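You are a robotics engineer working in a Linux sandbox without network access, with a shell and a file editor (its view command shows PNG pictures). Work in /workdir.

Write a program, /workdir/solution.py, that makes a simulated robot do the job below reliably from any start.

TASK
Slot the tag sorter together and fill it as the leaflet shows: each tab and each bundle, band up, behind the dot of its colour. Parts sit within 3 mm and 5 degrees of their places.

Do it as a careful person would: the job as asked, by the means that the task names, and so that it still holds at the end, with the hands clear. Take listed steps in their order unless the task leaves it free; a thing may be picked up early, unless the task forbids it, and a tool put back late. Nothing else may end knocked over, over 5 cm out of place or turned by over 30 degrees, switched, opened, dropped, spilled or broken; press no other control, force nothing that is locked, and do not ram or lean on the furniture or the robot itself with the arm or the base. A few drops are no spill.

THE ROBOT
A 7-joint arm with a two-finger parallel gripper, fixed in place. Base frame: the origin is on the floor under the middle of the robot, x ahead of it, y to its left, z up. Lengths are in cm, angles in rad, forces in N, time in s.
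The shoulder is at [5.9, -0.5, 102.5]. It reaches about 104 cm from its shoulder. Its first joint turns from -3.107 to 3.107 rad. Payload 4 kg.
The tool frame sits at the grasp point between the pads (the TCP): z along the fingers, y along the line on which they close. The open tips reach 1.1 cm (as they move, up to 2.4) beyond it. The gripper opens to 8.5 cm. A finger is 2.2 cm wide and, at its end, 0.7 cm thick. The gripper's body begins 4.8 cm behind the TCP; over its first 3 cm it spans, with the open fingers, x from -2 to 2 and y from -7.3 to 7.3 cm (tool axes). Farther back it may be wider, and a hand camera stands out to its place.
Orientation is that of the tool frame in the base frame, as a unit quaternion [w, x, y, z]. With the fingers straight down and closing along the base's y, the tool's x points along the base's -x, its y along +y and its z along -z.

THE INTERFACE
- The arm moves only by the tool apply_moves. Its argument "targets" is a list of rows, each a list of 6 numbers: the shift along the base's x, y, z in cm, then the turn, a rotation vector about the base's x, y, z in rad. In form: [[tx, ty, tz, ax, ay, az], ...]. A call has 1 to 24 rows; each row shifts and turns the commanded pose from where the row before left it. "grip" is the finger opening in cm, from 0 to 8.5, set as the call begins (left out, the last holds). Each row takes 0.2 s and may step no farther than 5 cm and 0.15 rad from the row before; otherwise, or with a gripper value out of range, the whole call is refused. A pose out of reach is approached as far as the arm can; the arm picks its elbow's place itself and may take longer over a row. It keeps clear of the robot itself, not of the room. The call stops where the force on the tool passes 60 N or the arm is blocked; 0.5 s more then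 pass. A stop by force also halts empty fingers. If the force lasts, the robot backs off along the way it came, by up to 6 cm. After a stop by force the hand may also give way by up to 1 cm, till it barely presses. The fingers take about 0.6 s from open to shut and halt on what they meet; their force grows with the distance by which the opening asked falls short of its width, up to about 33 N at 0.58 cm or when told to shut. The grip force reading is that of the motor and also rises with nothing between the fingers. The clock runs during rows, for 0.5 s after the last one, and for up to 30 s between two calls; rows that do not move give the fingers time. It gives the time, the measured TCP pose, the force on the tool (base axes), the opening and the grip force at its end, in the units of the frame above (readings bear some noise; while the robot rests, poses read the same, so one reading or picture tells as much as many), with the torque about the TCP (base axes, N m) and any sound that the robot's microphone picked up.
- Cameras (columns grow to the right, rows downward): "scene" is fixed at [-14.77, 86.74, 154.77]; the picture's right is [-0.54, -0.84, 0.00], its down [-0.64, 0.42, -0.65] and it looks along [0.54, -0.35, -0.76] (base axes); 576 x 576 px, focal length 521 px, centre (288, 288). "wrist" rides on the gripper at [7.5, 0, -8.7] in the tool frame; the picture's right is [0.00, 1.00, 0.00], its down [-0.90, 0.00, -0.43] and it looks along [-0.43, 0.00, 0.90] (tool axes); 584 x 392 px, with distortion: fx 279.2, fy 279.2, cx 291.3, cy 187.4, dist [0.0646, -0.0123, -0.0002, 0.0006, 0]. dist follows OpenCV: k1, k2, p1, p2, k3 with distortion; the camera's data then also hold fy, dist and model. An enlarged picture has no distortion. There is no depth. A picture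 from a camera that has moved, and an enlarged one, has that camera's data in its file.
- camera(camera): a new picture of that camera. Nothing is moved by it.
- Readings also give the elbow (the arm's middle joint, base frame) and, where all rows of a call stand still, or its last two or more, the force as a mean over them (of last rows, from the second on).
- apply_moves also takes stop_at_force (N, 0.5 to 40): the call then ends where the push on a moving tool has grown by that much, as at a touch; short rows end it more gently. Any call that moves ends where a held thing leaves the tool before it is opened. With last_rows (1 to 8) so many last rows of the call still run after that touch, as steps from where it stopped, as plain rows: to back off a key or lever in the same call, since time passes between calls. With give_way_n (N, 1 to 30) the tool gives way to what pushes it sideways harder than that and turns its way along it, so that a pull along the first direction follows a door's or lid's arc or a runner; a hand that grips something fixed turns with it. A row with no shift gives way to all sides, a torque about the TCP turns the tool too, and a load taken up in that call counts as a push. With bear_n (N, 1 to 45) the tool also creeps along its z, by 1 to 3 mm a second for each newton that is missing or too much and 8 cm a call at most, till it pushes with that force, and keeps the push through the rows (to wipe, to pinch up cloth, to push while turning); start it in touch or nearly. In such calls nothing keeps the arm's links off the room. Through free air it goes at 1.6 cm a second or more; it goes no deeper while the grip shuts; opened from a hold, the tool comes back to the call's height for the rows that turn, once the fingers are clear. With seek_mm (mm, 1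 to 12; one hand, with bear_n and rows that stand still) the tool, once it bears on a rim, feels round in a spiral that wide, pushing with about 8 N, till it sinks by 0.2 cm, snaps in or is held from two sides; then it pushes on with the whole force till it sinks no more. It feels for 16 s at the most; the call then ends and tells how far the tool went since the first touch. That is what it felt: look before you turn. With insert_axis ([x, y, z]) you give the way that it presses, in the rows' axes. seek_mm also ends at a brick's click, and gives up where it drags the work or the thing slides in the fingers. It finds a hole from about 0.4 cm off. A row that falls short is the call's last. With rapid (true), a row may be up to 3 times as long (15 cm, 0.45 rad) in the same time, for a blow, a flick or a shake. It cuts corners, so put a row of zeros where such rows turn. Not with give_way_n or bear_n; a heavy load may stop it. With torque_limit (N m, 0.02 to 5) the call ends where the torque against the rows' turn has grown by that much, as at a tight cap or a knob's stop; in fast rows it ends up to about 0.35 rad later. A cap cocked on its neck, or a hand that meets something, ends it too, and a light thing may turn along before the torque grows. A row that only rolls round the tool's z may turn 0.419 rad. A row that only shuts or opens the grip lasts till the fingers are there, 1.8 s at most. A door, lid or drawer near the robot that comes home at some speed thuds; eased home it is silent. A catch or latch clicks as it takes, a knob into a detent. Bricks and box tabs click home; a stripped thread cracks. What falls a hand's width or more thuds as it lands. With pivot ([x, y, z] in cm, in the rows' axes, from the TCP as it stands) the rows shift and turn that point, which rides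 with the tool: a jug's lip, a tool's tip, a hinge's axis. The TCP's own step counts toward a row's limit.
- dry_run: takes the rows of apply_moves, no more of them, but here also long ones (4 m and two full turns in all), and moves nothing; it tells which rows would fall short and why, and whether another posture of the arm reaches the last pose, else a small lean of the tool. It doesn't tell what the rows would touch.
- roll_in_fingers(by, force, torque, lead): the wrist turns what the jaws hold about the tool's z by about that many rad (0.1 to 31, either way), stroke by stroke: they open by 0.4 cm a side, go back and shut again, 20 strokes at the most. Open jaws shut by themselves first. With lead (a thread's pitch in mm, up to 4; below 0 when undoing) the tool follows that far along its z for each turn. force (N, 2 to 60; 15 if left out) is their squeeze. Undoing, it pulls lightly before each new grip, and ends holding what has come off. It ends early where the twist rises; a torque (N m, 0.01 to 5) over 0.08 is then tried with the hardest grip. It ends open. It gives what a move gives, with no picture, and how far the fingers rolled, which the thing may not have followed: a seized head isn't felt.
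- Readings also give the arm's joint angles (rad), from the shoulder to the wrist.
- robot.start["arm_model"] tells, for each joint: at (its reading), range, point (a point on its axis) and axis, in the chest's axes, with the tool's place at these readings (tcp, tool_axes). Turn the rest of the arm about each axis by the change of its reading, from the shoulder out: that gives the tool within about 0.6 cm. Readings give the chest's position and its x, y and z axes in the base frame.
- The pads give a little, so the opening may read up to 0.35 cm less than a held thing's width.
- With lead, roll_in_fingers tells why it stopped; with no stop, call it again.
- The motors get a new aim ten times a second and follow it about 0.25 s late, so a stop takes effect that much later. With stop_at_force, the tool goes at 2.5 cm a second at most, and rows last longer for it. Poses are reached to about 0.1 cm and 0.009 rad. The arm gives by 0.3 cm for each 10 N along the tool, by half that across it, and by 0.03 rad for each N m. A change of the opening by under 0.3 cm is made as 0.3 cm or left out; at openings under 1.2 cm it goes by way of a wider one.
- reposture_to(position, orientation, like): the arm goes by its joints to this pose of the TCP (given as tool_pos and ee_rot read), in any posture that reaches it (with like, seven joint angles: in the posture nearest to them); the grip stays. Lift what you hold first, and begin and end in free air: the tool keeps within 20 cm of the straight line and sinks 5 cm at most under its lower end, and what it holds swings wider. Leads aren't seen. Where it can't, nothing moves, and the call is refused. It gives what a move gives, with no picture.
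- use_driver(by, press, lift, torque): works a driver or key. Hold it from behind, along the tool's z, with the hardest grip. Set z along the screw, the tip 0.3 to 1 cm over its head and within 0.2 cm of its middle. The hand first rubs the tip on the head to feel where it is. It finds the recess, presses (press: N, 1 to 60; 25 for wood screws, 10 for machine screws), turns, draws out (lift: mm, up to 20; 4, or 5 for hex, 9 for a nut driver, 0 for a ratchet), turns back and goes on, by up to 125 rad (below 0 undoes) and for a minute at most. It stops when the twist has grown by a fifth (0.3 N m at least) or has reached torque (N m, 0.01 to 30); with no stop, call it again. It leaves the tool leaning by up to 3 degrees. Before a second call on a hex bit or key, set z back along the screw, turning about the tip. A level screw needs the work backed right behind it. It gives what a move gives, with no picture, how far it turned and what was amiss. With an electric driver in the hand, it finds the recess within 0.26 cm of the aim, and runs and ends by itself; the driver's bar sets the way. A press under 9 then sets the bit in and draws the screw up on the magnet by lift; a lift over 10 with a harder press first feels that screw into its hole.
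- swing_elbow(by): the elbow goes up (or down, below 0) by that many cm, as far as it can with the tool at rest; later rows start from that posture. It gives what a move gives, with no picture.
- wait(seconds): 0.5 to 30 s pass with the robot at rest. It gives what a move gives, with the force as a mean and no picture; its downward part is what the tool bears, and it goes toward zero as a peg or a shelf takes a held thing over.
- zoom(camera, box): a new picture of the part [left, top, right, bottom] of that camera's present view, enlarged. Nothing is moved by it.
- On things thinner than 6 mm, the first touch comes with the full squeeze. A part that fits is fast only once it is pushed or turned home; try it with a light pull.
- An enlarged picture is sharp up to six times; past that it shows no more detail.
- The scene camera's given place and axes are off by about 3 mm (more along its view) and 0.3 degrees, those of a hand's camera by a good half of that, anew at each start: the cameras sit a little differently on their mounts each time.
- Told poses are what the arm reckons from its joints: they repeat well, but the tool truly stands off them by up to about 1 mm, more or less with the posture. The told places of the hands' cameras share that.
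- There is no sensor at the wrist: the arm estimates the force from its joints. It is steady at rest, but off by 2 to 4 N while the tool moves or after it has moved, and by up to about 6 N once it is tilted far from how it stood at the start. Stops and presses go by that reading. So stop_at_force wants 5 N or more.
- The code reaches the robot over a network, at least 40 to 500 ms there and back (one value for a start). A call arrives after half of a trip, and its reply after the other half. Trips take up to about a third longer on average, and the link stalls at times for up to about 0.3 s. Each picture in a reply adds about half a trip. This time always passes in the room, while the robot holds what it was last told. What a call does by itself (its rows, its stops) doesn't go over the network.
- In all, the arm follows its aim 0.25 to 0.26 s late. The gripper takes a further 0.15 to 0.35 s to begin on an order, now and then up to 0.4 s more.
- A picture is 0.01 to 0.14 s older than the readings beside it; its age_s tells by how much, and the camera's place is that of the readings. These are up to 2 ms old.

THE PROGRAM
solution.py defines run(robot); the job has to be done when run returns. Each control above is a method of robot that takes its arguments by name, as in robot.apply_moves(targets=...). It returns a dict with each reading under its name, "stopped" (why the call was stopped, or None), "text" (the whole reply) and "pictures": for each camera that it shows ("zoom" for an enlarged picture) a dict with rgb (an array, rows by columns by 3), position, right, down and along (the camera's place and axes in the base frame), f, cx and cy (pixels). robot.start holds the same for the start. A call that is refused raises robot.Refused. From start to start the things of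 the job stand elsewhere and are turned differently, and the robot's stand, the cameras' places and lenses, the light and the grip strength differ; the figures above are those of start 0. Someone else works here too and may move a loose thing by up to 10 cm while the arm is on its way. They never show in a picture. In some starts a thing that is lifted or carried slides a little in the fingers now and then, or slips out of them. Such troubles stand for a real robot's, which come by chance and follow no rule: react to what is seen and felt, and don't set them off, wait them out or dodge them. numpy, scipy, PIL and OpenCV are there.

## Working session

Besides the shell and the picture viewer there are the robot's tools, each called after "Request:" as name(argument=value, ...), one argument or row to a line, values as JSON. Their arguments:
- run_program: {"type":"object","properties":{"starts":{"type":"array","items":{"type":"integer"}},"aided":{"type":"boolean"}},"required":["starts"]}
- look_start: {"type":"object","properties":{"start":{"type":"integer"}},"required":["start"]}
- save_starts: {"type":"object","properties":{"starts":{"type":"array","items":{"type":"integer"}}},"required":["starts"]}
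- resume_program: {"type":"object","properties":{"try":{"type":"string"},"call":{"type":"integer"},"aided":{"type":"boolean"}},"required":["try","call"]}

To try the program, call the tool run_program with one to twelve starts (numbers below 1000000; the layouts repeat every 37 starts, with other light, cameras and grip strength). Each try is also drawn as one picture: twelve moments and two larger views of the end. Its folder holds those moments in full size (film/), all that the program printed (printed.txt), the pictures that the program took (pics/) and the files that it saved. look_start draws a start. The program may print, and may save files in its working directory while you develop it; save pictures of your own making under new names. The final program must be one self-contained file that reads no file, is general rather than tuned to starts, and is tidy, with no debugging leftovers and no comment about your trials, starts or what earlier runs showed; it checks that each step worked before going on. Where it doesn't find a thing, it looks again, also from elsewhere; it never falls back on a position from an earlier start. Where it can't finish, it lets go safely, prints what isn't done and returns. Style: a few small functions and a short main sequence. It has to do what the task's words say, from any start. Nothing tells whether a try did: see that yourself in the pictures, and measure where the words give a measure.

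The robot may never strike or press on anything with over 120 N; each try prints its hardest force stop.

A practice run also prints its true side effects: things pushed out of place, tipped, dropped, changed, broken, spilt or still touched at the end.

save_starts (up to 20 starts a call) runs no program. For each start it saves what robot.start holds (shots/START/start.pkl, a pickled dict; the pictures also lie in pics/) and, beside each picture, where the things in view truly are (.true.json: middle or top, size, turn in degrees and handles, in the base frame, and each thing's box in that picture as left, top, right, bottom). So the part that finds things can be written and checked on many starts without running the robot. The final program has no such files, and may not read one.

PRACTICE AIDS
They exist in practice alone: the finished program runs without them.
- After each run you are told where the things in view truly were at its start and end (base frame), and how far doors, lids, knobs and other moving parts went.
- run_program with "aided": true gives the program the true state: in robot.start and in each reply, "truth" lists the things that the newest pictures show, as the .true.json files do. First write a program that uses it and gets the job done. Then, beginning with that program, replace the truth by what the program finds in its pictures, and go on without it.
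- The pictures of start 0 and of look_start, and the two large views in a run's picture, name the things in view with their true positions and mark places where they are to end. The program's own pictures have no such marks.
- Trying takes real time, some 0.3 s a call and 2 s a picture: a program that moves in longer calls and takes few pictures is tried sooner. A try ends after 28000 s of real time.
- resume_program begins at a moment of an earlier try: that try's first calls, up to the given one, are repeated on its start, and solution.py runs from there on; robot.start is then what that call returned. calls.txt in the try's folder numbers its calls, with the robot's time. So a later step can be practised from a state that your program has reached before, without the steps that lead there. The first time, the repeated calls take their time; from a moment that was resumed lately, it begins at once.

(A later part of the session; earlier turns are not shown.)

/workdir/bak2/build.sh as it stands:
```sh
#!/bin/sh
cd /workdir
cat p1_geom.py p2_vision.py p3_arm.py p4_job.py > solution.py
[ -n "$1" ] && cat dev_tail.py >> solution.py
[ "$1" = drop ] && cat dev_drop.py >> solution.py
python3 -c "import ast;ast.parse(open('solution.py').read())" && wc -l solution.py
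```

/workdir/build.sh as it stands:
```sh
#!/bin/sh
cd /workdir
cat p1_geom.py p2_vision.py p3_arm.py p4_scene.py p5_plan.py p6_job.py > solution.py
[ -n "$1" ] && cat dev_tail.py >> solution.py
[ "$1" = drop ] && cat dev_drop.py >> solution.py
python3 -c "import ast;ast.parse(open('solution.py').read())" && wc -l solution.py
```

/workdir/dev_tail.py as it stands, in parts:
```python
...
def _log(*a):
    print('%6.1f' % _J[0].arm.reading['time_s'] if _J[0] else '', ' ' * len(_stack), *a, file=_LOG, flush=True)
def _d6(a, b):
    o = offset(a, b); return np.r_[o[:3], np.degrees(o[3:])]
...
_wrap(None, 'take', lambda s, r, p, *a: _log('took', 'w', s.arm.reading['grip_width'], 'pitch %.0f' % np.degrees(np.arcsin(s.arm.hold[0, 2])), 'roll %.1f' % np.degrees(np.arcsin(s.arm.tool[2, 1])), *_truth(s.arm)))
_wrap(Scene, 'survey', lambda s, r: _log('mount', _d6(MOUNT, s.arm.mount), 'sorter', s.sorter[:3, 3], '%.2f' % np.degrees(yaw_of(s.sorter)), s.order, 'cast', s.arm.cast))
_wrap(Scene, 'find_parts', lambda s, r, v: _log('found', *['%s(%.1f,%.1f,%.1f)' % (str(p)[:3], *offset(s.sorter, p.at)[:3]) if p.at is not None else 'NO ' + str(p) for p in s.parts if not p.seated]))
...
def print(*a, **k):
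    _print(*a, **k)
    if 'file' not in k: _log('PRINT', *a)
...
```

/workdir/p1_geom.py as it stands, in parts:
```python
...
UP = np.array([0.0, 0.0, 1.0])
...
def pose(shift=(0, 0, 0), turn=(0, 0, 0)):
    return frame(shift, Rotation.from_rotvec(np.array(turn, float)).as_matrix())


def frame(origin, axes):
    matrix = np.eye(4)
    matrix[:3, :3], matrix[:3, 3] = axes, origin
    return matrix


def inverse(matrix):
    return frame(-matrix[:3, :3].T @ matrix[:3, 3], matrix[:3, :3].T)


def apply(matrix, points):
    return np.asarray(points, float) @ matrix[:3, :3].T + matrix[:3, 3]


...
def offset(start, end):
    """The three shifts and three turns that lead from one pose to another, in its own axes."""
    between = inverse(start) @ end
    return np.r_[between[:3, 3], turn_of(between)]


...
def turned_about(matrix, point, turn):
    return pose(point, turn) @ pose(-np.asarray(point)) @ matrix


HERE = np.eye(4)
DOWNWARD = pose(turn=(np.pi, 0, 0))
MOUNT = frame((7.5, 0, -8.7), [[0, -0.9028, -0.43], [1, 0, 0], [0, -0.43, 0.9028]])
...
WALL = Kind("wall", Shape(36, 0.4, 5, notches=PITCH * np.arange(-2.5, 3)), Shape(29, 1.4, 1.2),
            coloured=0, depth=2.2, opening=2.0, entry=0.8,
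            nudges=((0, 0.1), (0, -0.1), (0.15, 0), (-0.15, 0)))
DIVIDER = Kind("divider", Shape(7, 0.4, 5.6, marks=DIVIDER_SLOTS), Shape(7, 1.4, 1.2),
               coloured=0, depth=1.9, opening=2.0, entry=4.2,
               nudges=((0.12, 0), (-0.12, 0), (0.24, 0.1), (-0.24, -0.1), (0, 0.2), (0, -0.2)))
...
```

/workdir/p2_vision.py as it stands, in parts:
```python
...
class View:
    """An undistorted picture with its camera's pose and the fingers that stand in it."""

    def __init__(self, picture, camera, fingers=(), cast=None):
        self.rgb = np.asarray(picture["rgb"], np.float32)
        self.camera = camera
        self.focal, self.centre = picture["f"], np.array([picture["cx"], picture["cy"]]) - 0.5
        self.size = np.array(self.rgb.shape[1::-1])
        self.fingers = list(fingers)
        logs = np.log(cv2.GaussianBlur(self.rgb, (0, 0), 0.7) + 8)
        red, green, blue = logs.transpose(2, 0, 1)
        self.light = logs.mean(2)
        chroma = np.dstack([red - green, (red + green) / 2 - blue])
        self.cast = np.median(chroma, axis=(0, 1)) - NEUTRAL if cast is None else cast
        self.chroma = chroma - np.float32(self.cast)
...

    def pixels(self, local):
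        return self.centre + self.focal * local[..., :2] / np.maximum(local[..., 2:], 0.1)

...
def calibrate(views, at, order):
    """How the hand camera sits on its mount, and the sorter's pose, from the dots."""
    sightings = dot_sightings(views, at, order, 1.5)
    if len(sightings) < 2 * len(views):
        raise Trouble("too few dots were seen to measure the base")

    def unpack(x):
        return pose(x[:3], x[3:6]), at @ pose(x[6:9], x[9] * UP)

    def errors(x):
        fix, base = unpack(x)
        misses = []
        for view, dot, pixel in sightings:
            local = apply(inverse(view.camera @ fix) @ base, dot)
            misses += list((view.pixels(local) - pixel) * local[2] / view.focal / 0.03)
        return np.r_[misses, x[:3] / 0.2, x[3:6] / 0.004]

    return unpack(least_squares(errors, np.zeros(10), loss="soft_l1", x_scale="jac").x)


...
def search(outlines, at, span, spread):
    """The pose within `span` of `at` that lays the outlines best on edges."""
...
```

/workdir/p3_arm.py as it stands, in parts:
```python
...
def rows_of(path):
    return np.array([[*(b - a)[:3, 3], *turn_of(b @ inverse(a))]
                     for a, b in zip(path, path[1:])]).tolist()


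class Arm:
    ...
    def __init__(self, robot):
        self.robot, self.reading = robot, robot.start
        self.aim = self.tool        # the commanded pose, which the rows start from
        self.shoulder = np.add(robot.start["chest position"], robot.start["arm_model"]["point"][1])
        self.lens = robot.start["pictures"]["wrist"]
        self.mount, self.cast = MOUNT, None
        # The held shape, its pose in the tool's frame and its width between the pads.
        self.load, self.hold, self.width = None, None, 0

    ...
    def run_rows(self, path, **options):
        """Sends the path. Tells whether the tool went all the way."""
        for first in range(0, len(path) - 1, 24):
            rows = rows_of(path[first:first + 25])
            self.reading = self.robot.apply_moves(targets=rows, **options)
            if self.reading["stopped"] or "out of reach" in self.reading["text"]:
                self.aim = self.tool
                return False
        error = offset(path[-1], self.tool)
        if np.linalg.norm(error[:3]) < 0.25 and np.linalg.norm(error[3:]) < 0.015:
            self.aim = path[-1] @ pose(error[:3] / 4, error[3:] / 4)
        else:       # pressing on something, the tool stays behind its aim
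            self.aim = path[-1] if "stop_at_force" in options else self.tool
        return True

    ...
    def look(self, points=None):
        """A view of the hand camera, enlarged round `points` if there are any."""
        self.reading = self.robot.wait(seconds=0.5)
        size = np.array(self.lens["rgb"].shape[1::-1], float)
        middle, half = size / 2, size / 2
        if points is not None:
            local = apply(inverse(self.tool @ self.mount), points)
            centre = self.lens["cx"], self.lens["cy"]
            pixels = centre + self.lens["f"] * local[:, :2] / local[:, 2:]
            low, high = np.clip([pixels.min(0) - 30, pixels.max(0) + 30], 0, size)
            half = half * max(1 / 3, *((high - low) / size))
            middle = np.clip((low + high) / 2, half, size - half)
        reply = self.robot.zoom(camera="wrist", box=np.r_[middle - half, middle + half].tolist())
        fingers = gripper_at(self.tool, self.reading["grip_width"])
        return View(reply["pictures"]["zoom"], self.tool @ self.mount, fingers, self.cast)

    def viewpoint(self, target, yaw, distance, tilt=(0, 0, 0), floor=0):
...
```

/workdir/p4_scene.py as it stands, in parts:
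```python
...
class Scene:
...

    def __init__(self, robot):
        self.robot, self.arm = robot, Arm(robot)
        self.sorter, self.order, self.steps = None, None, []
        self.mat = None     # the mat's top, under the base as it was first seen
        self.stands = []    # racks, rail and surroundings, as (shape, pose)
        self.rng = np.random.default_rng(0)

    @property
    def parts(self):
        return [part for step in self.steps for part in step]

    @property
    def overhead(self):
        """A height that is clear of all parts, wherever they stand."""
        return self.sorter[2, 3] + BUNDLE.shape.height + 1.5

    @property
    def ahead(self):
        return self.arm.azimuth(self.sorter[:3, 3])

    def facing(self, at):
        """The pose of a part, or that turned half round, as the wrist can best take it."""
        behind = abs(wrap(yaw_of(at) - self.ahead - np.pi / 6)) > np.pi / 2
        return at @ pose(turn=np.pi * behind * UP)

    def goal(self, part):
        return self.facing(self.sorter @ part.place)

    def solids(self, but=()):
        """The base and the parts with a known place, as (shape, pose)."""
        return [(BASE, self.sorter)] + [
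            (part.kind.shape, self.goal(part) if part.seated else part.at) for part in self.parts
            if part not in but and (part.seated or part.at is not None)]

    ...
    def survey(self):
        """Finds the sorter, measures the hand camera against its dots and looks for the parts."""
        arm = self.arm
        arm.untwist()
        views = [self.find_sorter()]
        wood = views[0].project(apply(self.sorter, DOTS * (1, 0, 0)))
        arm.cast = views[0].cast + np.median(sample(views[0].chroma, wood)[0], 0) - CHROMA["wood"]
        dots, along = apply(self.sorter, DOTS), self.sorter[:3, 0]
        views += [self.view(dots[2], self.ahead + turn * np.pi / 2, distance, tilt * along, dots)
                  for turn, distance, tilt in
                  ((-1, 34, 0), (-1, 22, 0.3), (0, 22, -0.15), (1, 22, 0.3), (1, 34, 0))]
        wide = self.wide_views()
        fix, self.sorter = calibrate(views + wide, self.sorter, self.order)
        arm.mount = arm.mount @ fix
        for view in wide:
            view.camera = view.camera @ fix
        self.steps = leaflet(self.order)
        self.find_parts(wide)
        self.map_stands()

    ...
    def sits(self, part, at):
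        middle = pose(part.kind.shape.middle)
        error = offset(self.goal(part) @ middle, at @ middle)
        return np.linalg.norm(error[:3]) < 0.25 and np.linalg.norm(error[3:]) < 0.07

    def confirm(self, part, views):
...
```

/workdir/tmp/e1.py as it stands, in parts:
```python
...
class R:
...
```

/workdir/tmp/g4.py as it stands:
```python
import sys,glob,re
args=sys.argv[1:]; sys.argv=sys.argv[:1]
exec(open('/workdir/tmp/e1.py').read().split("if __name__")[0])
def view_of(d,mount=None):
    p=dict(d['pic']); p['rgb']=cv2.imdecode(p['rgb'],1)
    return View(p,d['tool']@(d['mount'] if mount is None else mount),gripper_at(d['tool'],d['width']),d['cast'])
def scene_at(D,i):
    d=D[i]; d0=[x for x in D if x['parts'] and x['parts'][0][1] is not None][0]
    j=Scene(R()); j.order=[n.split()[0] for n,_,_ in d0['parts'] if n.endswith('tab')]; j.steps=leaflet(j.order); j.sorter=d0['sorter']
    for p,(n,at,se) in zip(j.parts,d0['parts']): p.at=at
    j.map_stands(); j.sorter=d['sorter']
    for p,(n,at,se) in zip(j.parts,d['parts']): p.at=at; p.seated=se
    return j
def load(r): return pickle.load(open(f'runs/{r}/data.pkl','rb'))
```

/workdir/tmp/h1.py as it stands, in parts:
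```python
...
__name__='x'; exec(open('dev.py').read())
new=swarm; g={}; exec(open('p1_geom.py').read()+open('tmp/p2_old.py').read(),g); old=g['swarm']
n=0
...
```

```bash
cd /workdir && mkdir -p bak3 && cp p[1-6]_*.py bak3/ && python3 - <<'EOF'
def sub(f,*pairs):
    s=open(f).read()
    for old,new in pairs:
        assert s.count(old)==1,(f,old,s.count(old)); s=s.replace(old,new)
    open(f,'w').write(s)

sub('p1_geom.py',('''HERE = np.eye(4)
''','''def joint_moves(model, reading):
    """The shift and turn that each joint gives the hand per radian, as the arm stands."""
    link, moves = frame(reading["chest position"], np.transpose(reading["chest axes"])), []
    for angle, zero, point, axis in zip(reading["joint angles"], model["at"], model["point"],
                                        model["axis"]):
        point, axis = apply(link, point), link[:3, :3] @ axis
        moves.append([np.cross(point, axis), axis])
        link = turned_about(link, point, (angle - zero) * axis)
    return np.array(moves)


def bias_of(joints, errors):
    """What leads from the hand's told pose to its true one, given the joints' small errors."""
    return pose(*np.tensordot(errors, joints, 1))


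HERE = np.eye(4)
'''))

sub('p2_vision.py',
('''    """An undistorted picture with its camera's pose and the fingers that stand in it."""

    def __init__(self, picture, camera, fingers=(), cast=None):
        self.rgb = np.asarray(picture["rgb"], np.float32)
        self.camera = camera
''','''    """An undistorted picture with its camera's pose and the fingers that stand in it."""

    def __init__(self, picture, camera, fingers=(), cast=None, joints=None):
        self.rgb = np.asarray(picture["rgb"], np.float32)
        self.camera, self.joints = camera, joints
'''),
('''    def pixels(self, local):
''','''    def correct(self, joint_errors, fix):
        """Takes in what was learnt about the joints and the camera's mount after it was taken."""
        bias = bias_of(self.joints, joint_errors)
        self.camera = bias @ self.camera @ fix
        self.fingers = [(shape, bias @ at) for shape, at in self.fingers]

    def pixels(self, local):
'''),
('''    """How the hand camera sits on its mount, and the sorter's pose, from the dots."""
''','''    """From the dots: the joints' errors, how the camera sits on its mount, the sorter's pose."""
'''),
('''        return pose(x[:3], x[3:6]), at @ pose(x[6:9], x[9] * UP)

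    def errors(x):
        fix, base = unpack(x)
        misses = []
        for view, dot, pixel in sightings:
            local = apply(inverse(view.camera @ fix) @ base, dot)
            misses += list((view.pixels(local) - pixel) * local[2] / view.focal / 0.03)
        return np.r_[misses, x[:3] / 0.2, x[3:6] / 0.004]

    return unpack(least_squares(errors, np.zeros(10), loss="soft_l1", x_scale="jac").x)
''','''        return x[:7], pose(x[7:10], x[10:13]), at @ pose(x[13:16], x[16] * UP)

    def errors(x):
        joint_errors, fix, base = unpack(x)
        cameras = {view: bias_of(view.joints, joint_errors) @ view.camera @ fix for view in views}
        misses = []
        for view, dot, pixel in sightings:
            local = apply(inverse(cameras[view]) @ base, dot)
            misses += list((view.pixels(local) - pixel) * local[2] / view.focal / 0.03)
        return np.r_[misses, x[:7] / 0.0012, x[7:10] / 0.2, x[10:13] / 0.004]

    return unpack(least_squares(errors, np.zeros(17), loss="soft_l1", x_scale="jac").x)
'''))

sub('p3_arm.py',
('''        self.robot, self.reading = robot, robot.start
        self.aim''','''        self.robot, self.reading = robot, robot.start
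        self.joint_errors = np.zeros(7)
        self.aim'''),
('''    @property
    def tool(self):
        axes = Rotation.from_quat(np.roll(self.reading["ee_rot"], -1)).as_matrix()
        return frame(self.reading["tool_pos"], axes)
''','''    @property
    def joints(self):
        return joint_moves(self.robot.start["arm_model"], self.reading)

    @property
    def bias(self):
        return bias_of(self.joints, self.joint_errors)

    @property
    def tool(self):
        axes = Rotation.from_quat(np.roll(self.reading["ee_rot"], -1)).as_matrix()
        return self.bias @ frame(self.reading["tool_pos"], axes)

    def correct(self, joint_errors, fix):
        """Takes in what was learnt about the joints and the camera's mount."""
        self.aim = bias_of(self.joints, joint_errors) @ self.aim
        self.joint_errors += joint_errors
        self.mount = self.mount @ fix
'''),
('''        for first in range(0, len(path) - 1, 24):
            rows = rows_of(path[first:first + 25])
''','''        told = inverse(self.bias) @ np.array(path)
        for first in range(0, len(path) - 1, 24):
            rows = rows_of(told[first:first + 25])
'''),
('''        error = offset(path[-1], self.tool)
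        if np.linalg.norm(error[:3]) < 0.25 and np.linalg.norm(error[3:]) < 0.015:
            self.aim = path[-1] @ pose(error[:3] / 4, error[3:] / 4)
        else:       # pressing on something, the tool stays behind its aim
            self.aim = path[-1] if "stop_at_force" in options else self.tool
''','''        end = self.bias @ told[-1]
        error = offset(end, self.tool)
        if np.linalg.norm(error[:3]) < 0.25 and np.linalg.norm(error[3:]) < 0.015:
            self.aim = end @ pose(error[:3] / 4, error[3:] / 4)
        else:       # pressing on something, the tool stays behind its aim
            self.aim = end if "stop_at_force" in options else self.tool
'''),
('''        return View(reply["pictures"]["zoom"], self.tool @ self.mount, fingers, self.cast)
''','''        picture = reply["pictures"]["zoom"]
        return View(picture, self.tool @ self.mount, fingers, self.cast, self.joints)
'''))

sub('p4_scene.py',
('''        """Finds the sorter, measures the hand camera against its dots and looks for the parts."""''',
 '''        """Finds the sorter, measures arm and camera against its dots and looks for the parts."""'''),
('''        fix, self.sorter = calibrate(views + wide, self.sorter, self.order)
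        arm.mount = arm.mount @ fix
        for view in wide:
            view.camera = view.camera @ fix
''','''        joint_errors, fix, self.sorter = calibrate(views + wide, self.sorter, self.order)
        arm.correct(joint_errors, fix)
        for view in wide:
            view.correct(joint_errors, fix)
'''),
('''        middle = pose(part.kind.shape.middle)
        error = offset(self.goal(part) @ middle, at @ middle)
        return np.linalg.norm(error[:3]) < 0.25 and np.linalg.norm(error[3:]) < 0.07
''','''        """Whether `at` is the part's place. A wall or divider, once in, is held by its slots."""
        middle = pose(part.kind.shape.middle)
        error = offset(self.goal(part) @ middle, at @ middle)
        limit = 0.45 if part.seated and part.kind in (WALL, DIVIDER) else 0.25
        return np.linalg.norm(error[:3]) < limit and np.linalg.norm(error[3:]) < 0.07
'''))
s=open('dev_tail.py').read()
s=s.replace("_log('mount', _d6(MOUNT, s.arm.mount),","_log('joints', s.arm.joint_errors * 1000, 'mount', _d6(MOUNT, s.arm.mount),")
open('dev_tail.py','w').write(s)
EOF
sed -n '/^@dataclass/,$p' p1_geom.py | head -90; python3 - <<'EOF'
import pickle,glob,numpy as np
for f in sorted(glob.glob('/workdir/shots/*/start.pkl'))[:40:6]:
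    s=pickle.load(open(f,'rb')); print(f[-14:],s['chest position'],s['chest axes'],np.round(s['arm_model']['point'][1],2))
print(list(s))
EOF
grep -n "chest" runs/037_start94/calls.txt | head -2
```

```text
@dataclass(frozen=True)
class Kind:
    name: str
    shape: Shape
    stand: Shape        # the rack or rail that it waits in
    coloured: float     # how far down from its top it is coloured
    depth: float        # how far down it the fingertips go
    opening: float      # of the fingers, round it
    entry: float        # how far it goes into its seat
    nudges: tuple       # shifts in its x and y to try when it jams


SLOT = np.array([(-0.23, 0), (-0.23, 1), (0.23, 1), (0.23, 0)])
DIVIDER_SLOTS = [edge for x in (-GROOVE, GROOVE) for y in (-0.2, 0.2)
                 for edge in polyline([(x + a, y, 2.15 * b - 5.6) for a, b in SLOT])]
TAB_SLOT = polyline([(x, x / 1.5 * a, 1.4 * b - 3.2) for x in (-1.5, 1.5) for a, b in SLOT]
                    + [(-1.5, 0.23, -3.2)])
TAB_FACES = np.mgrid[-1.2:1.2:19j, -0.43:0.43:2j, -2.8:-0.4:19j].reshape(3, -1).T
BAND = polyline([(2.75 * a, b, -1.5) for a, b in ((1, 1), (1, -1), (-1, -1), (-1, 1), (1, 1))])

WALL = Kind("wall", Shape(36, 0.4, 5, notches=PITCH * np.arange(-2.5, 3)), Shape(29, 1.4, 1.2),
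            coloured=0, depth=2.2, opening=2.0, entry=0.8,
            nudges=((0, 0.1), (0, -0.1), (0.15, 0), (-0.15, 0)))
DIVIDER = Kind("divider", Shape(7, 0.4, 5.6, marks=DIVIDER_SLOTS), Shape(7, 1.4, 1.2),
               coloured=0, depth=1.9, opening=2.0, entry=4.2,
               nudges=((0.12, 0), (-0.12, 0), (0.24, 0.1), (-0.24, -0.1), (0, 0.2), (0, -0.2)))
TAB = Kind("tab", Shape(3, 0.84, 3.2, marks=TAB_SLOT), Shape(15, 0.4, 1.8),
           coloured=3.3, depth=1.6, opening=2.2, entry=1.4,
           nudges=((0, 0.1), (0, -0.1), (0, 0.2), (0, -0.2)))
BUNDLE = Kind("bundle", Shape(5.5, 2, 9, marks=BAND), Shape(5.5, 2.9, 1.6),
              coloured=1.5, depth=2.2, opening=3.4, entry=6.0,
              nudges=((0.25, 0), (-0.25, 0), (0, 0.3), (0, -0.3)))


@dataclass(eq=False)
class Part:
    kind: Kind
    place: np.ndarray       # where it belongs, in the sorter's frame
    colour: str = ""
    at: np.ndarray = None   # where it was last seen
    near: np.ndarray = None     # a point near which it has fallen or been put down
    seated: bool = False
    stuck: bool = False     # the last try at standing it up has failed

    def __str__(self):
        return f"{self.colour} {self.kind.name}".strip()

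    @property
    def body(self):
        return self.kind.shape, self.at

    @property
    def middle(self):
        return apply(self.at, self.kind.shape.middle)


@dataclass
class Grasp:
    hold: np.ndarray    # the part's pose in the tool's frame
    width: float        # of the part between the pads
    opening: float
    slack: float = 0    # how much wider it is if the pads fail to turn it square

    def lowest(self, tool):
        return bottom(hand_at(tool, self.width))


@lru_cache
def pinches(shape):
    """All ways to hold the shape between the pads: (area they touch, its pose, its width)."""
    found = []
    for axis, side, angle in itertools.product(range(3), (0, np.pi), np.arange(24) * np.pi / 12):
        width = 2 * shape.half[axis]
        turned = (pose(turn=(0, angle, 0)) @ pose(turn=side * UP)
                  @ frame(0, np.roll(np.eye(3), 1 - axis, 0)) @ pose(-shape.middle))
        for x, z in itertools.product(range(-3, 4), np.arange(-2.4, 3.7, 0.2)):
            hold = pose((x, 0, tip_at(width) + z)) @ turned
            area = (shape.gaps(hold, PAD + tip_at(width) * UP) < 0).sum() / 100
            if width < WIDEST and area > 0.3 and apply(hold, shape.corners)[:, 2].min() > -3.4:
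                found.append((area, hold, width))
    return found


@lru_cache
def rests(shape):
    """The shape on a table at the origin: upright, or on either face with its top towards -y."""
    flat = pose(shape.thickness / 2 * UP, (np.pi / 2, 0, 0)) @ pose(-shape.middle)
    return pose(-shape.foot), flat, flat @ pose(turn=np.pi * UP)


ts/0/start.pkl [-0.0, 0.0, 102.5] [[1.0, 0.0002, 0.0], [-0.0002, 1.0, 0.0], [0.0, 0.0, 1.0]] [ 5.87 -0.52  0.  ]
s/14/start.pkl [-0.0, 0.01, 102.49] [[1.0, 0.0, 0.0], [0.0, 1.0, 0.0], [0.0, 0.0, 1.0]] [6.54 0.05 0.  ]
ts/2/start.pkl [-0.01, -0.01, 102.49] [[1.0, 0.0002, 0.0], [-0.0002, 1.0, 0.0], [0.0, 0.0, 1.0]] [ 6.41 -0.35  0.  ]
s/25/start.pkl [0.0, 0.01, 102.48] [[1.0, 0.0002, 0.0], [-0.0002, 1.0, 0.0], [0.0, 0.0, 1.0]] [ 6.51 -0.16  0.  ]
s/30/start.pkl [-0.01, -0.01, 102.48] [[1.0, 0.0002, 0.0], [-0.0002, 1.0, 0.0], [0.0, 0.0, 1.0]] [ 6.4  -0.36  0.  ]
s/36/start.pkl [-0.01, -0.0, 102.48] [[1.0, 0.0, 0.0], [0.0, 1.0, 0.0], [0.0, 0.0, 1.0]] [ 5.71 -0.45  0.  ]
ts/6/start.pkl [0.0, 0.01, 102.45] [[1.0, 0.0002, 0.0], [-0.0002, 1.0, 0.0], [0.0, 0.0, 1.0]] [ 6.39 -0.37  0.  ]
['stopped', 'text', 'time_s', 'tool_pos', 'ee_rot', 'force', 'moment', 'grip_width', 'finger_force', 'joint angles', 'elbow', 'chest position', 'chest axes', 'pictures', 'arm_model']
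```

```bash
cd /workdir && python3 - <<'EOF'
def sub(f,*pairs):
    s=open(f).read()
    for old,new in pairs:
        assert s.count(old)==1,(f,old,s.count(old)); s=s.replace(old,new)
    open(f,'w').write(s)
sub('p1_geom.py',('''def joint_moves(model, reading):
    """The shift and turn that each joint gives the hand per radian, as the arm stands."""
    link, moves = frame(reading["chest position"], np.transpose(reading["chest axes"])), []
    for angle, zero, point, axis in zip(reading["joint angles"], model["at"], model["point"],
                                        model["axis"]):
''','''def joint_moves(start, angles):
    """The shift and turn that each joint gives the hand per radian, at these joint angles."""
    model, moves = start["arm_model"], []
    link = frame(start["chest position"], np.transpose(start["chest axes"]))
    for angle, zero, point, axis in zip(angles, model["at"], model["point"], model["axis"]):
'''))
sub('p3_arm.py',('joint_moves(self.robot.start["arm_model"], self.reading)','joint_moves(self.robot.start, self.reading["joint angles"])'))
EOF
cat > tmp/g7.py <<'EOF'
exec(open('/workdir/tmp/g4.py').read())
for r in args:
    D=load(r); k=[i for i,x in enumerate(D) if x['parts'] and x['parts'][0][1] is not None][0]
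    j=scene_at(D,k); vs=[view_of(x) for x in D[:k]]
    for v,x in zip(vs,D): v.joints=joint_moves(R.start,x['q'])
    t=time.process_time(); e,fix,s=calibrate(vs,j.sorter,j.order)
    print(r,e*1000,offset(HERE,fix),offset(j.sorter,s),'%.1fs'%(time.process_time()-t), 'bias at tool',[ (bias_of(v.joints,e)@x['tool']-x['tool'])[:3,3] for v,x in list(zip(vs,D))[6:10:3]])
EOF
python3 tmp/g7.py 037_start94 035_start79 && ./build.sh dev && python3 -m py_compile solution.py
```

```text
037_start94 [-0.   -1.29  1.64  1.13  6.25 -3.91 -0.28] [ 0.14 -0.02 -0.29 -0.   -0.    0.  ] [ 0.31  0.24  0.04  0.    0.   -0.01] 1.1s bias at tool [array([0.26, 0.11, 0.09]), array([ 0.15, -0.23,  0.03])]
035_start79 [ 0.    0.83  0.53 -0.26  0.16  0.19 -0.15] [ 0.03  0.04 -0.   -0.01 -0.    0.  ] [ 0.04 -0.02 -0.02  0.    0.   -0.  ] 1.0s bias at tool [array([ 0.03, -0.  , -0.03]), array([ 0.  , -0.03, -0.04])]
1802 solution.py
```

Request:
run_program(
  starts=[94,54,84],
)

```text
start 94: the program ran to its end; ended at 723 s after 532 calls; force stops 0; side effects: none; picture: runs/038_start94/film.png
truly, at the start (base frame, cm): long wall middle [39.9, 59.1, 77.1], turned -45.0 degrees; long wall middle [42.8, 61.9, 77.1], turned -45.0 degrees; divider middle [10.0, 64.2, 77.4], turned -45.0 degrees; divider middle [3.9, 70.4, 77.4], turned -45.0 degrees; divider middle [13.1, 67.3, 77.4], turned -45.0 degrees; divider middle [7.0, 73.5, 77.4], turned -45.0 degrees; divider middle [16.2, 70.4, 77.4], turned -45.0 degrees; divider middle [10.1, 76.6, 77.4], turned -45.0 degrees; blue size tab middle [34.4, 42.2, 76.2], turned -165.0 degrees; blue tag bundle middle [55.4, 26.7, 79.1], turned -45.0 degrees; yellow size tab middle [18.2, 58.0, 76.2], turned 167.0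 degrees; yellow tag bundle middle [59.4, 30.7, 79.1], turned -45.0 degrees; red size tab middle [36.8, 37.5, 76.6], turned -45.0 degrees; red tag bundle middle [51.5, 22.8, 79.1], turned -45.0 degrees; green size tab middle [23.0, 51.3, 76.6], turned -45.0 degrees; green tag bundle middle [49.3, 32.8, 79.1], turned -45.0 degrees
truly, at the end (base frame, cm): long wall middle [33.0, 52.1, 78.1], turned -45.0 degrees; long wall middle [35.6, 54.8, 78.1], turned -45.0 degrees; divider middle [22.7, 65.1, 79.2], turned -135.0 degrees; divider middle [32.0, 55.8, 79.2], turned -135.0 degrees; divider middle [27.3, 60.5, 79.2], turned -135.0 degrees; divider middle [41.3, 46.5, 79.2], turned -135.0 degrees; divider middle [36.6, 51.2, 79.2], turned -135.0 degrees; divider middle [46.0, 41.8, 79.2], turned -135.0 degrees; blue size tab middle [23.6, 61.5, 80.8], turned -45.0 degrees; blue tag bundle middle [25.0, 62.8, 80.9], turned -45.0 degrees; yellow size tab middle [28.3, 56.8, 80.8], turned 135.0 degrees; yellow tag bundle middle [29.7, 58.2, 80.9], turned -45.0 degrees; red size tab middle [32.9, 52.2, 80.8], turned -45.0 degrees; red tag bundle middle [34.2, 53.5, 80.9], turned -45.0 degrees; green size tab middle [37.6, 47.5, 80.8], turned -45.0 degrees; green tag bundle middle [39.0, 48.8, 80.9], turned -45.0 degrees
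The sorter is built and filled.

start 54: the program ran to its end; ended at 803 s after 530 calls; force stops 0; side effects: none; picture: runs/038_start54/film.png
truly, at the start (base frame, cm): long wall middle [47.0, 44.9, 77.1], turned -45.0 degrees; long wall middle [49.8, 47.7, 77.1], turned -45.0 degrees; divider middle [17.1, 50.1, 77.4], turned -45.0 degrees; divider middle [10.9, 56.2, 77.4], turned -45.0 degrees; divider middle [20.2, 53.2, 77.4], turned -45.0 degrees; divider middle [14.1, 59.3, 77.4], turned -45.0 degrees; divider middle [23.3, 56.3, 77.4], turned -45.0 degrees; divider middle [17.2, 62.4, 77.4], turned -45.0 degrees; blue size tab middle [38.8, 30.9, 76.2], turned 20.0 degrees; blue tag bundle middle [62.5, 12.6, 79.1], turned -45.0 degrees; yellow size tab middle [25.4, 41.7, 76.6], turned -45.0 degrees; yellow tag bundle middle [66.5, 16.6, 79.1], turned -45.0 degrees; red size tab middle [43.8, 23.3, 76.6], turned -45.0 degrees; red tag bundle middle [58.5, 8.6, 79.1], turned -45.0 degrees; green size tab middle [30.0, 37.1, 76.6], turned -45.0 degrees; green tag bundle middle [56.4, 18.7, 79.1], turned -45.0 degrees
truly, at the end (base frame, cm): long wall middle [40.1, 38.0, 78.1], turned -45.0 degrees; long wall middle [42.8, 40.7, 78.1], turned -45.0 degrees; divider middle [29.8, 51.1, 79.2], turned -135.0 degrees; divider middle [39.1, 41.7, 79.2], turned -135.0 degrees; divider middle [34.5, 46.4, 79.2], turned -135.0 degrees; divider middle [48.5, 32.4, 79.2], turned -135.0 degrees; divider middle [43.8, 37.1, 79.2], turned -135.0 degrees; divider middle [53.1, 27.7, 79.2], turned -135.0 degrees; blue size tab middle [30.7, 47.4, 80.8], turned 135.0 degrees; blue tag bundle middle [32.2, 48.7, 80.9], turned -45.0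 degrees; yellow size tab middle [35.4, 42.7, 80.8], turned -45.0 degrees; yellow tag bundle middle [36.7, 44.0, 80.9], turned -45.0 degrees; red size tab middle [40.1, 38.0, 80.8], turned -45.0 degrees; red tag bundle middle [41.5, 39.4, 80.9], turned -45.0 degrees; green size tab middle [44.7, 33.4, 80.8], turned -45.0 degrees; green tag bundle middle [46.1, 34.7, 80.9], turned -45.0 degrees
The sorter is built and filled.

start 84: the program ran to its end; ended at 697 s after 521 calls; force stops 0; side effects: none; picture: runs/038_start84/film.png
truly, at the start (base frame, cm): long wall middle [36.4, 55.5, 77.1], turned -45.0 degrees; long wall middle [39.2, 58.3, 77.1], turned -45.0 degrees; divider middle [6.5, 60.7, 77.4], turned -45.0 degrees; divider middle [0.3, 66.8, 77.4], turned -45.0 degrees; divider middle [9.6, 63.8, 77.4], turned -45.0 degrees; divider middle [3.5, 69.9, 77.4], turned -45.0 degrees; divider middle [12.7, 66.9, 77.4], turned -45.0 degrees; divider middle [6.6, 73.0, 77.4], turned -45.0 degrees; blue size tab middle [28.6, 38.5, 76.6], turned -45.0 degrees; blue tag bundle middle [51.9, 23.2, 79.1], turned -45.0 degrees; yellow size tab middle [14.8, 52.3, 76.6], turned -45.0 degrees; yellow tag bundle middle [55.9, 27.2, 79.1], turned -45.0 degrees; red size tab middle [33.2, 33.9, 76.6], turned -45.0 degrees; red tag bundle middle [47.9, 19.2, 79.1], turned -45.0 degrees; green size tab middle [19.4, 47.7, 76.6], turned -45.0 degrees; green tag bundle middle [45.8, 29.3, 79.1], turned -45.0 degrees
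truly, at the end (base frame, cm): long wall middle [29.4, 48.6, 78.1], turned -45.0 degrees; long wall middle [32.1, 51.3, 78.1], turned -45.0 degrees; divider middle [19.1, 61.6, 79.2], turned -135.0 degrees; divider middle [28.4, 52.3, 79.2], turned -135.0 degrees; divider middle [23.7, 56.9, 79.2], turned -135.0 degrees; divider middle [37.8, 42.9, 79.2], turned -135.0 degrees; divider middle [33.1, 47.6, 79.2], turned -135.0 degrees; divider middle [42.4, 38.2, 79.2], turned -135.0 degrees; blue size tab middle [20.1, 57.8, 80.8], turned -45.0 degrees; blue tag bundle middle [21.4, 59.3, 80.9], turned -45.0 degrees; yellow size tab middle [24.7, 53.2, 80.8], turned -45.0 degrees; yellow tag bundle middle [26.2, 54.6, 80.9], turned -45.0 degrees; red size tab middle [29.3, 48.6, 80.8], turned -45.0 degrees; red tag bundle middle [30.8, 50.0, 80.9], turned -45.0 degrees; green size tab middle [34.0, 44.0, 80.8], turned -45.0 degrees; green tag bundle middle [35.4, 45.3, 80.9], turned -45.0 degrees
The sorter is built and filled.
```

```bash
cd /workdir && for r in 037_start94 038_start94 027_start54 038_start54 035_start84 038_start84; do python3 - $r <<'EOF'
import sys,re,numpy as np
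r=sys.argv[1]; L=[l for l in open(f'runs/{r}/log.txt') if l.strip() and re.match(r'\s*\d',l) and float(l.split()[0])<1075]
def get(k): 
    o=[(np.array(re.search(r'\[(.*?)\]',l)[1].split(),float),float(l.split()[-1])) for l in L if 'fit '+k in l]; return np.array([a for a,_ in o]),np.array([q for _,q in o])
m,qm=get('measure'); t,qt=get('track'); c,qc=get('confirm')
print(r,'measure q min %.2f mean %.2f'%(qm[1::2].min(),qm[1::2].mean()),'| track step rms %.2f mm, q min %.2f'%(10*np.sqrt((t[:,:2]**2).sum(1).mean()),qt.min()),'| confirm max %.1f mm'%(10*np.linalg.norm(c[:,:3],axis=1).max()),'| not seated',sum('NOT SEATED' in l for l in L),'hunts',sum('HUNT' in l for l in L),'push fails',sum('push False' in l for l in L))
EOF
done; grep -h "joints" runs/038_*/log.txt | cut -c1-140; grep -h "PRINT\|HUNT\|push False" runs/038_start54/log.txt | cut -c1-140; cat summ.py | head -30
```

```text
037_start94 measure q min 0.65 mean 0.80 | track step rms 1.53 mm, q min 0.82 | confirm max 3.3 mm | not seated 6 hunts 2 push fails 0
038_start94 measure q min 0.79 mean 0.93 | track step rms 0.51 mm, q min 0.83 | confirm max 1.1 mm | not seated 0 hunts 0 push fails 1
027_start54 measure q min 0.78 mean 0.91 | track step rms 0.90 mm, q min 0.88 | confirm max 1.4 mm | not seated 0 hunts 0 push fails 1
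038_start54 measure q min 0.77 mean 0.93 | track step rms 0.52 mm, q min 0.83 | confirm max 1.4 mm | not seated 0 hunts 0 push fails 1
035_start84 measure q min 0.73 mean 0.85 | track step rms 0.87 mm, q min 0.85 | confirm max 1.5 mm | not seated 0 hunts 0 push fails 1
038_start84 measure q min 0.81 mean 0.93 | track step rms 0.56 mm, q min 0.83 | confirm max 1.5 mm | not seated 0 hunts 0 push fails 0
  64.3  joints [-0.03 -1.03 -0.05 -0.2   1.76  3.15  0.31] mount [-0.02 -0.1   0.17 -0.12  0.04 -0.31] sorter [41.42 39.2  76.35] -45.03 ['b
  55.3  joints [ 0.    0.34  1.16 -0.88  1.41 -0.07  0.31] mount [-0.23 -0.07  0.34 -0.13  0.31 -0.09] sorter [30.76 49.83 76.39] -45.01 ['b
  54.1  joints [ 0.01  0.61  0.21  1.77  5.23 -5.02 -0.1 ] mount [ 0.07  0.06 -0.35 -0.02 -0.13  0.02] sorter [34.41 53.34 76.34] -45.00 ['b
 138.6    push False [ 0.   -0.02  0.4  -0.17  0.07  0.06]
 800.0  PRINT The sorter is built and filled.
import sys,re,glob
# python3 summ.py RUNNO : anomalies of each try
for d in sorted(glob.glob(f'/workdir/runs/{sys.argv[1]}*'),key=lambda s:int(re.sub(r'\D','',s.split('start')[-1]) or 0)):
    try: L=open(d+'/log.txt').read().split('\n')
    except Exception: print(d,'no log'); continue
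    print('==',d.split('/')[-1],[l for l in L if l][-1].strip())
    cur='';n=0;seen=set()
    for l in L:
        s=re.sub(r'\s+',' ',l.strip())
        if 'INSTALL' in s: cur=s.split('INSTALL')[1].strip(); continue
        m=re.search(r' q (\d\.\d+)',s)
        bad=(m and float(m.group(1))<float(sys.argv[2] if len(sys.argv)>2 else .72)) or any(k in s for k in ('push False','NOT SEATED','REGAIN','UNWIND','DRAG','left the','Traceback','Error','DROP','HUNT','REGRASP','NARROW','RELEASE')) or ('PRINT' in s and 'is built' not in s) or ('found' in s and 'NO ' in s)
        if 'see_hold' in s and 'stand' not in s:
            v=[float(x) for x in re.search(r'\[(.*?)\]',s).group(1).split()]
            bad=bad or abs(v[2]-.7)>.35
        if 'found' in s and 'NO ' in s: s=s.split(' found')[0]+' missing '+' '.join(re.findall(r'NO (\w+ ?(?:tab|bundle)?)',s))
        if bad:
            n+=1
            if n<=int(sys.argv[3] if len(sys.argv)>3 else 14): print('  ',cur,'|',s[:175])
    if n>14: print('   ... total',n)
```

```bash
cd /workdir && ./build.sh && python3 -m py_compile solution.py && python3 -m pyflakes solution.py 2>/dev/null; awk 'length>100' solution.py | wc -l; grep -n "open(\|pickle\|_log\|truth" solution.py; cp solution.py bak2/solution_run039.py; ls runs/038_start94
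```

```text
1697 solution.py
0
calls.txt
data.pkl
film
film.png
log.txt
pics
printed.txt
solution.py
```

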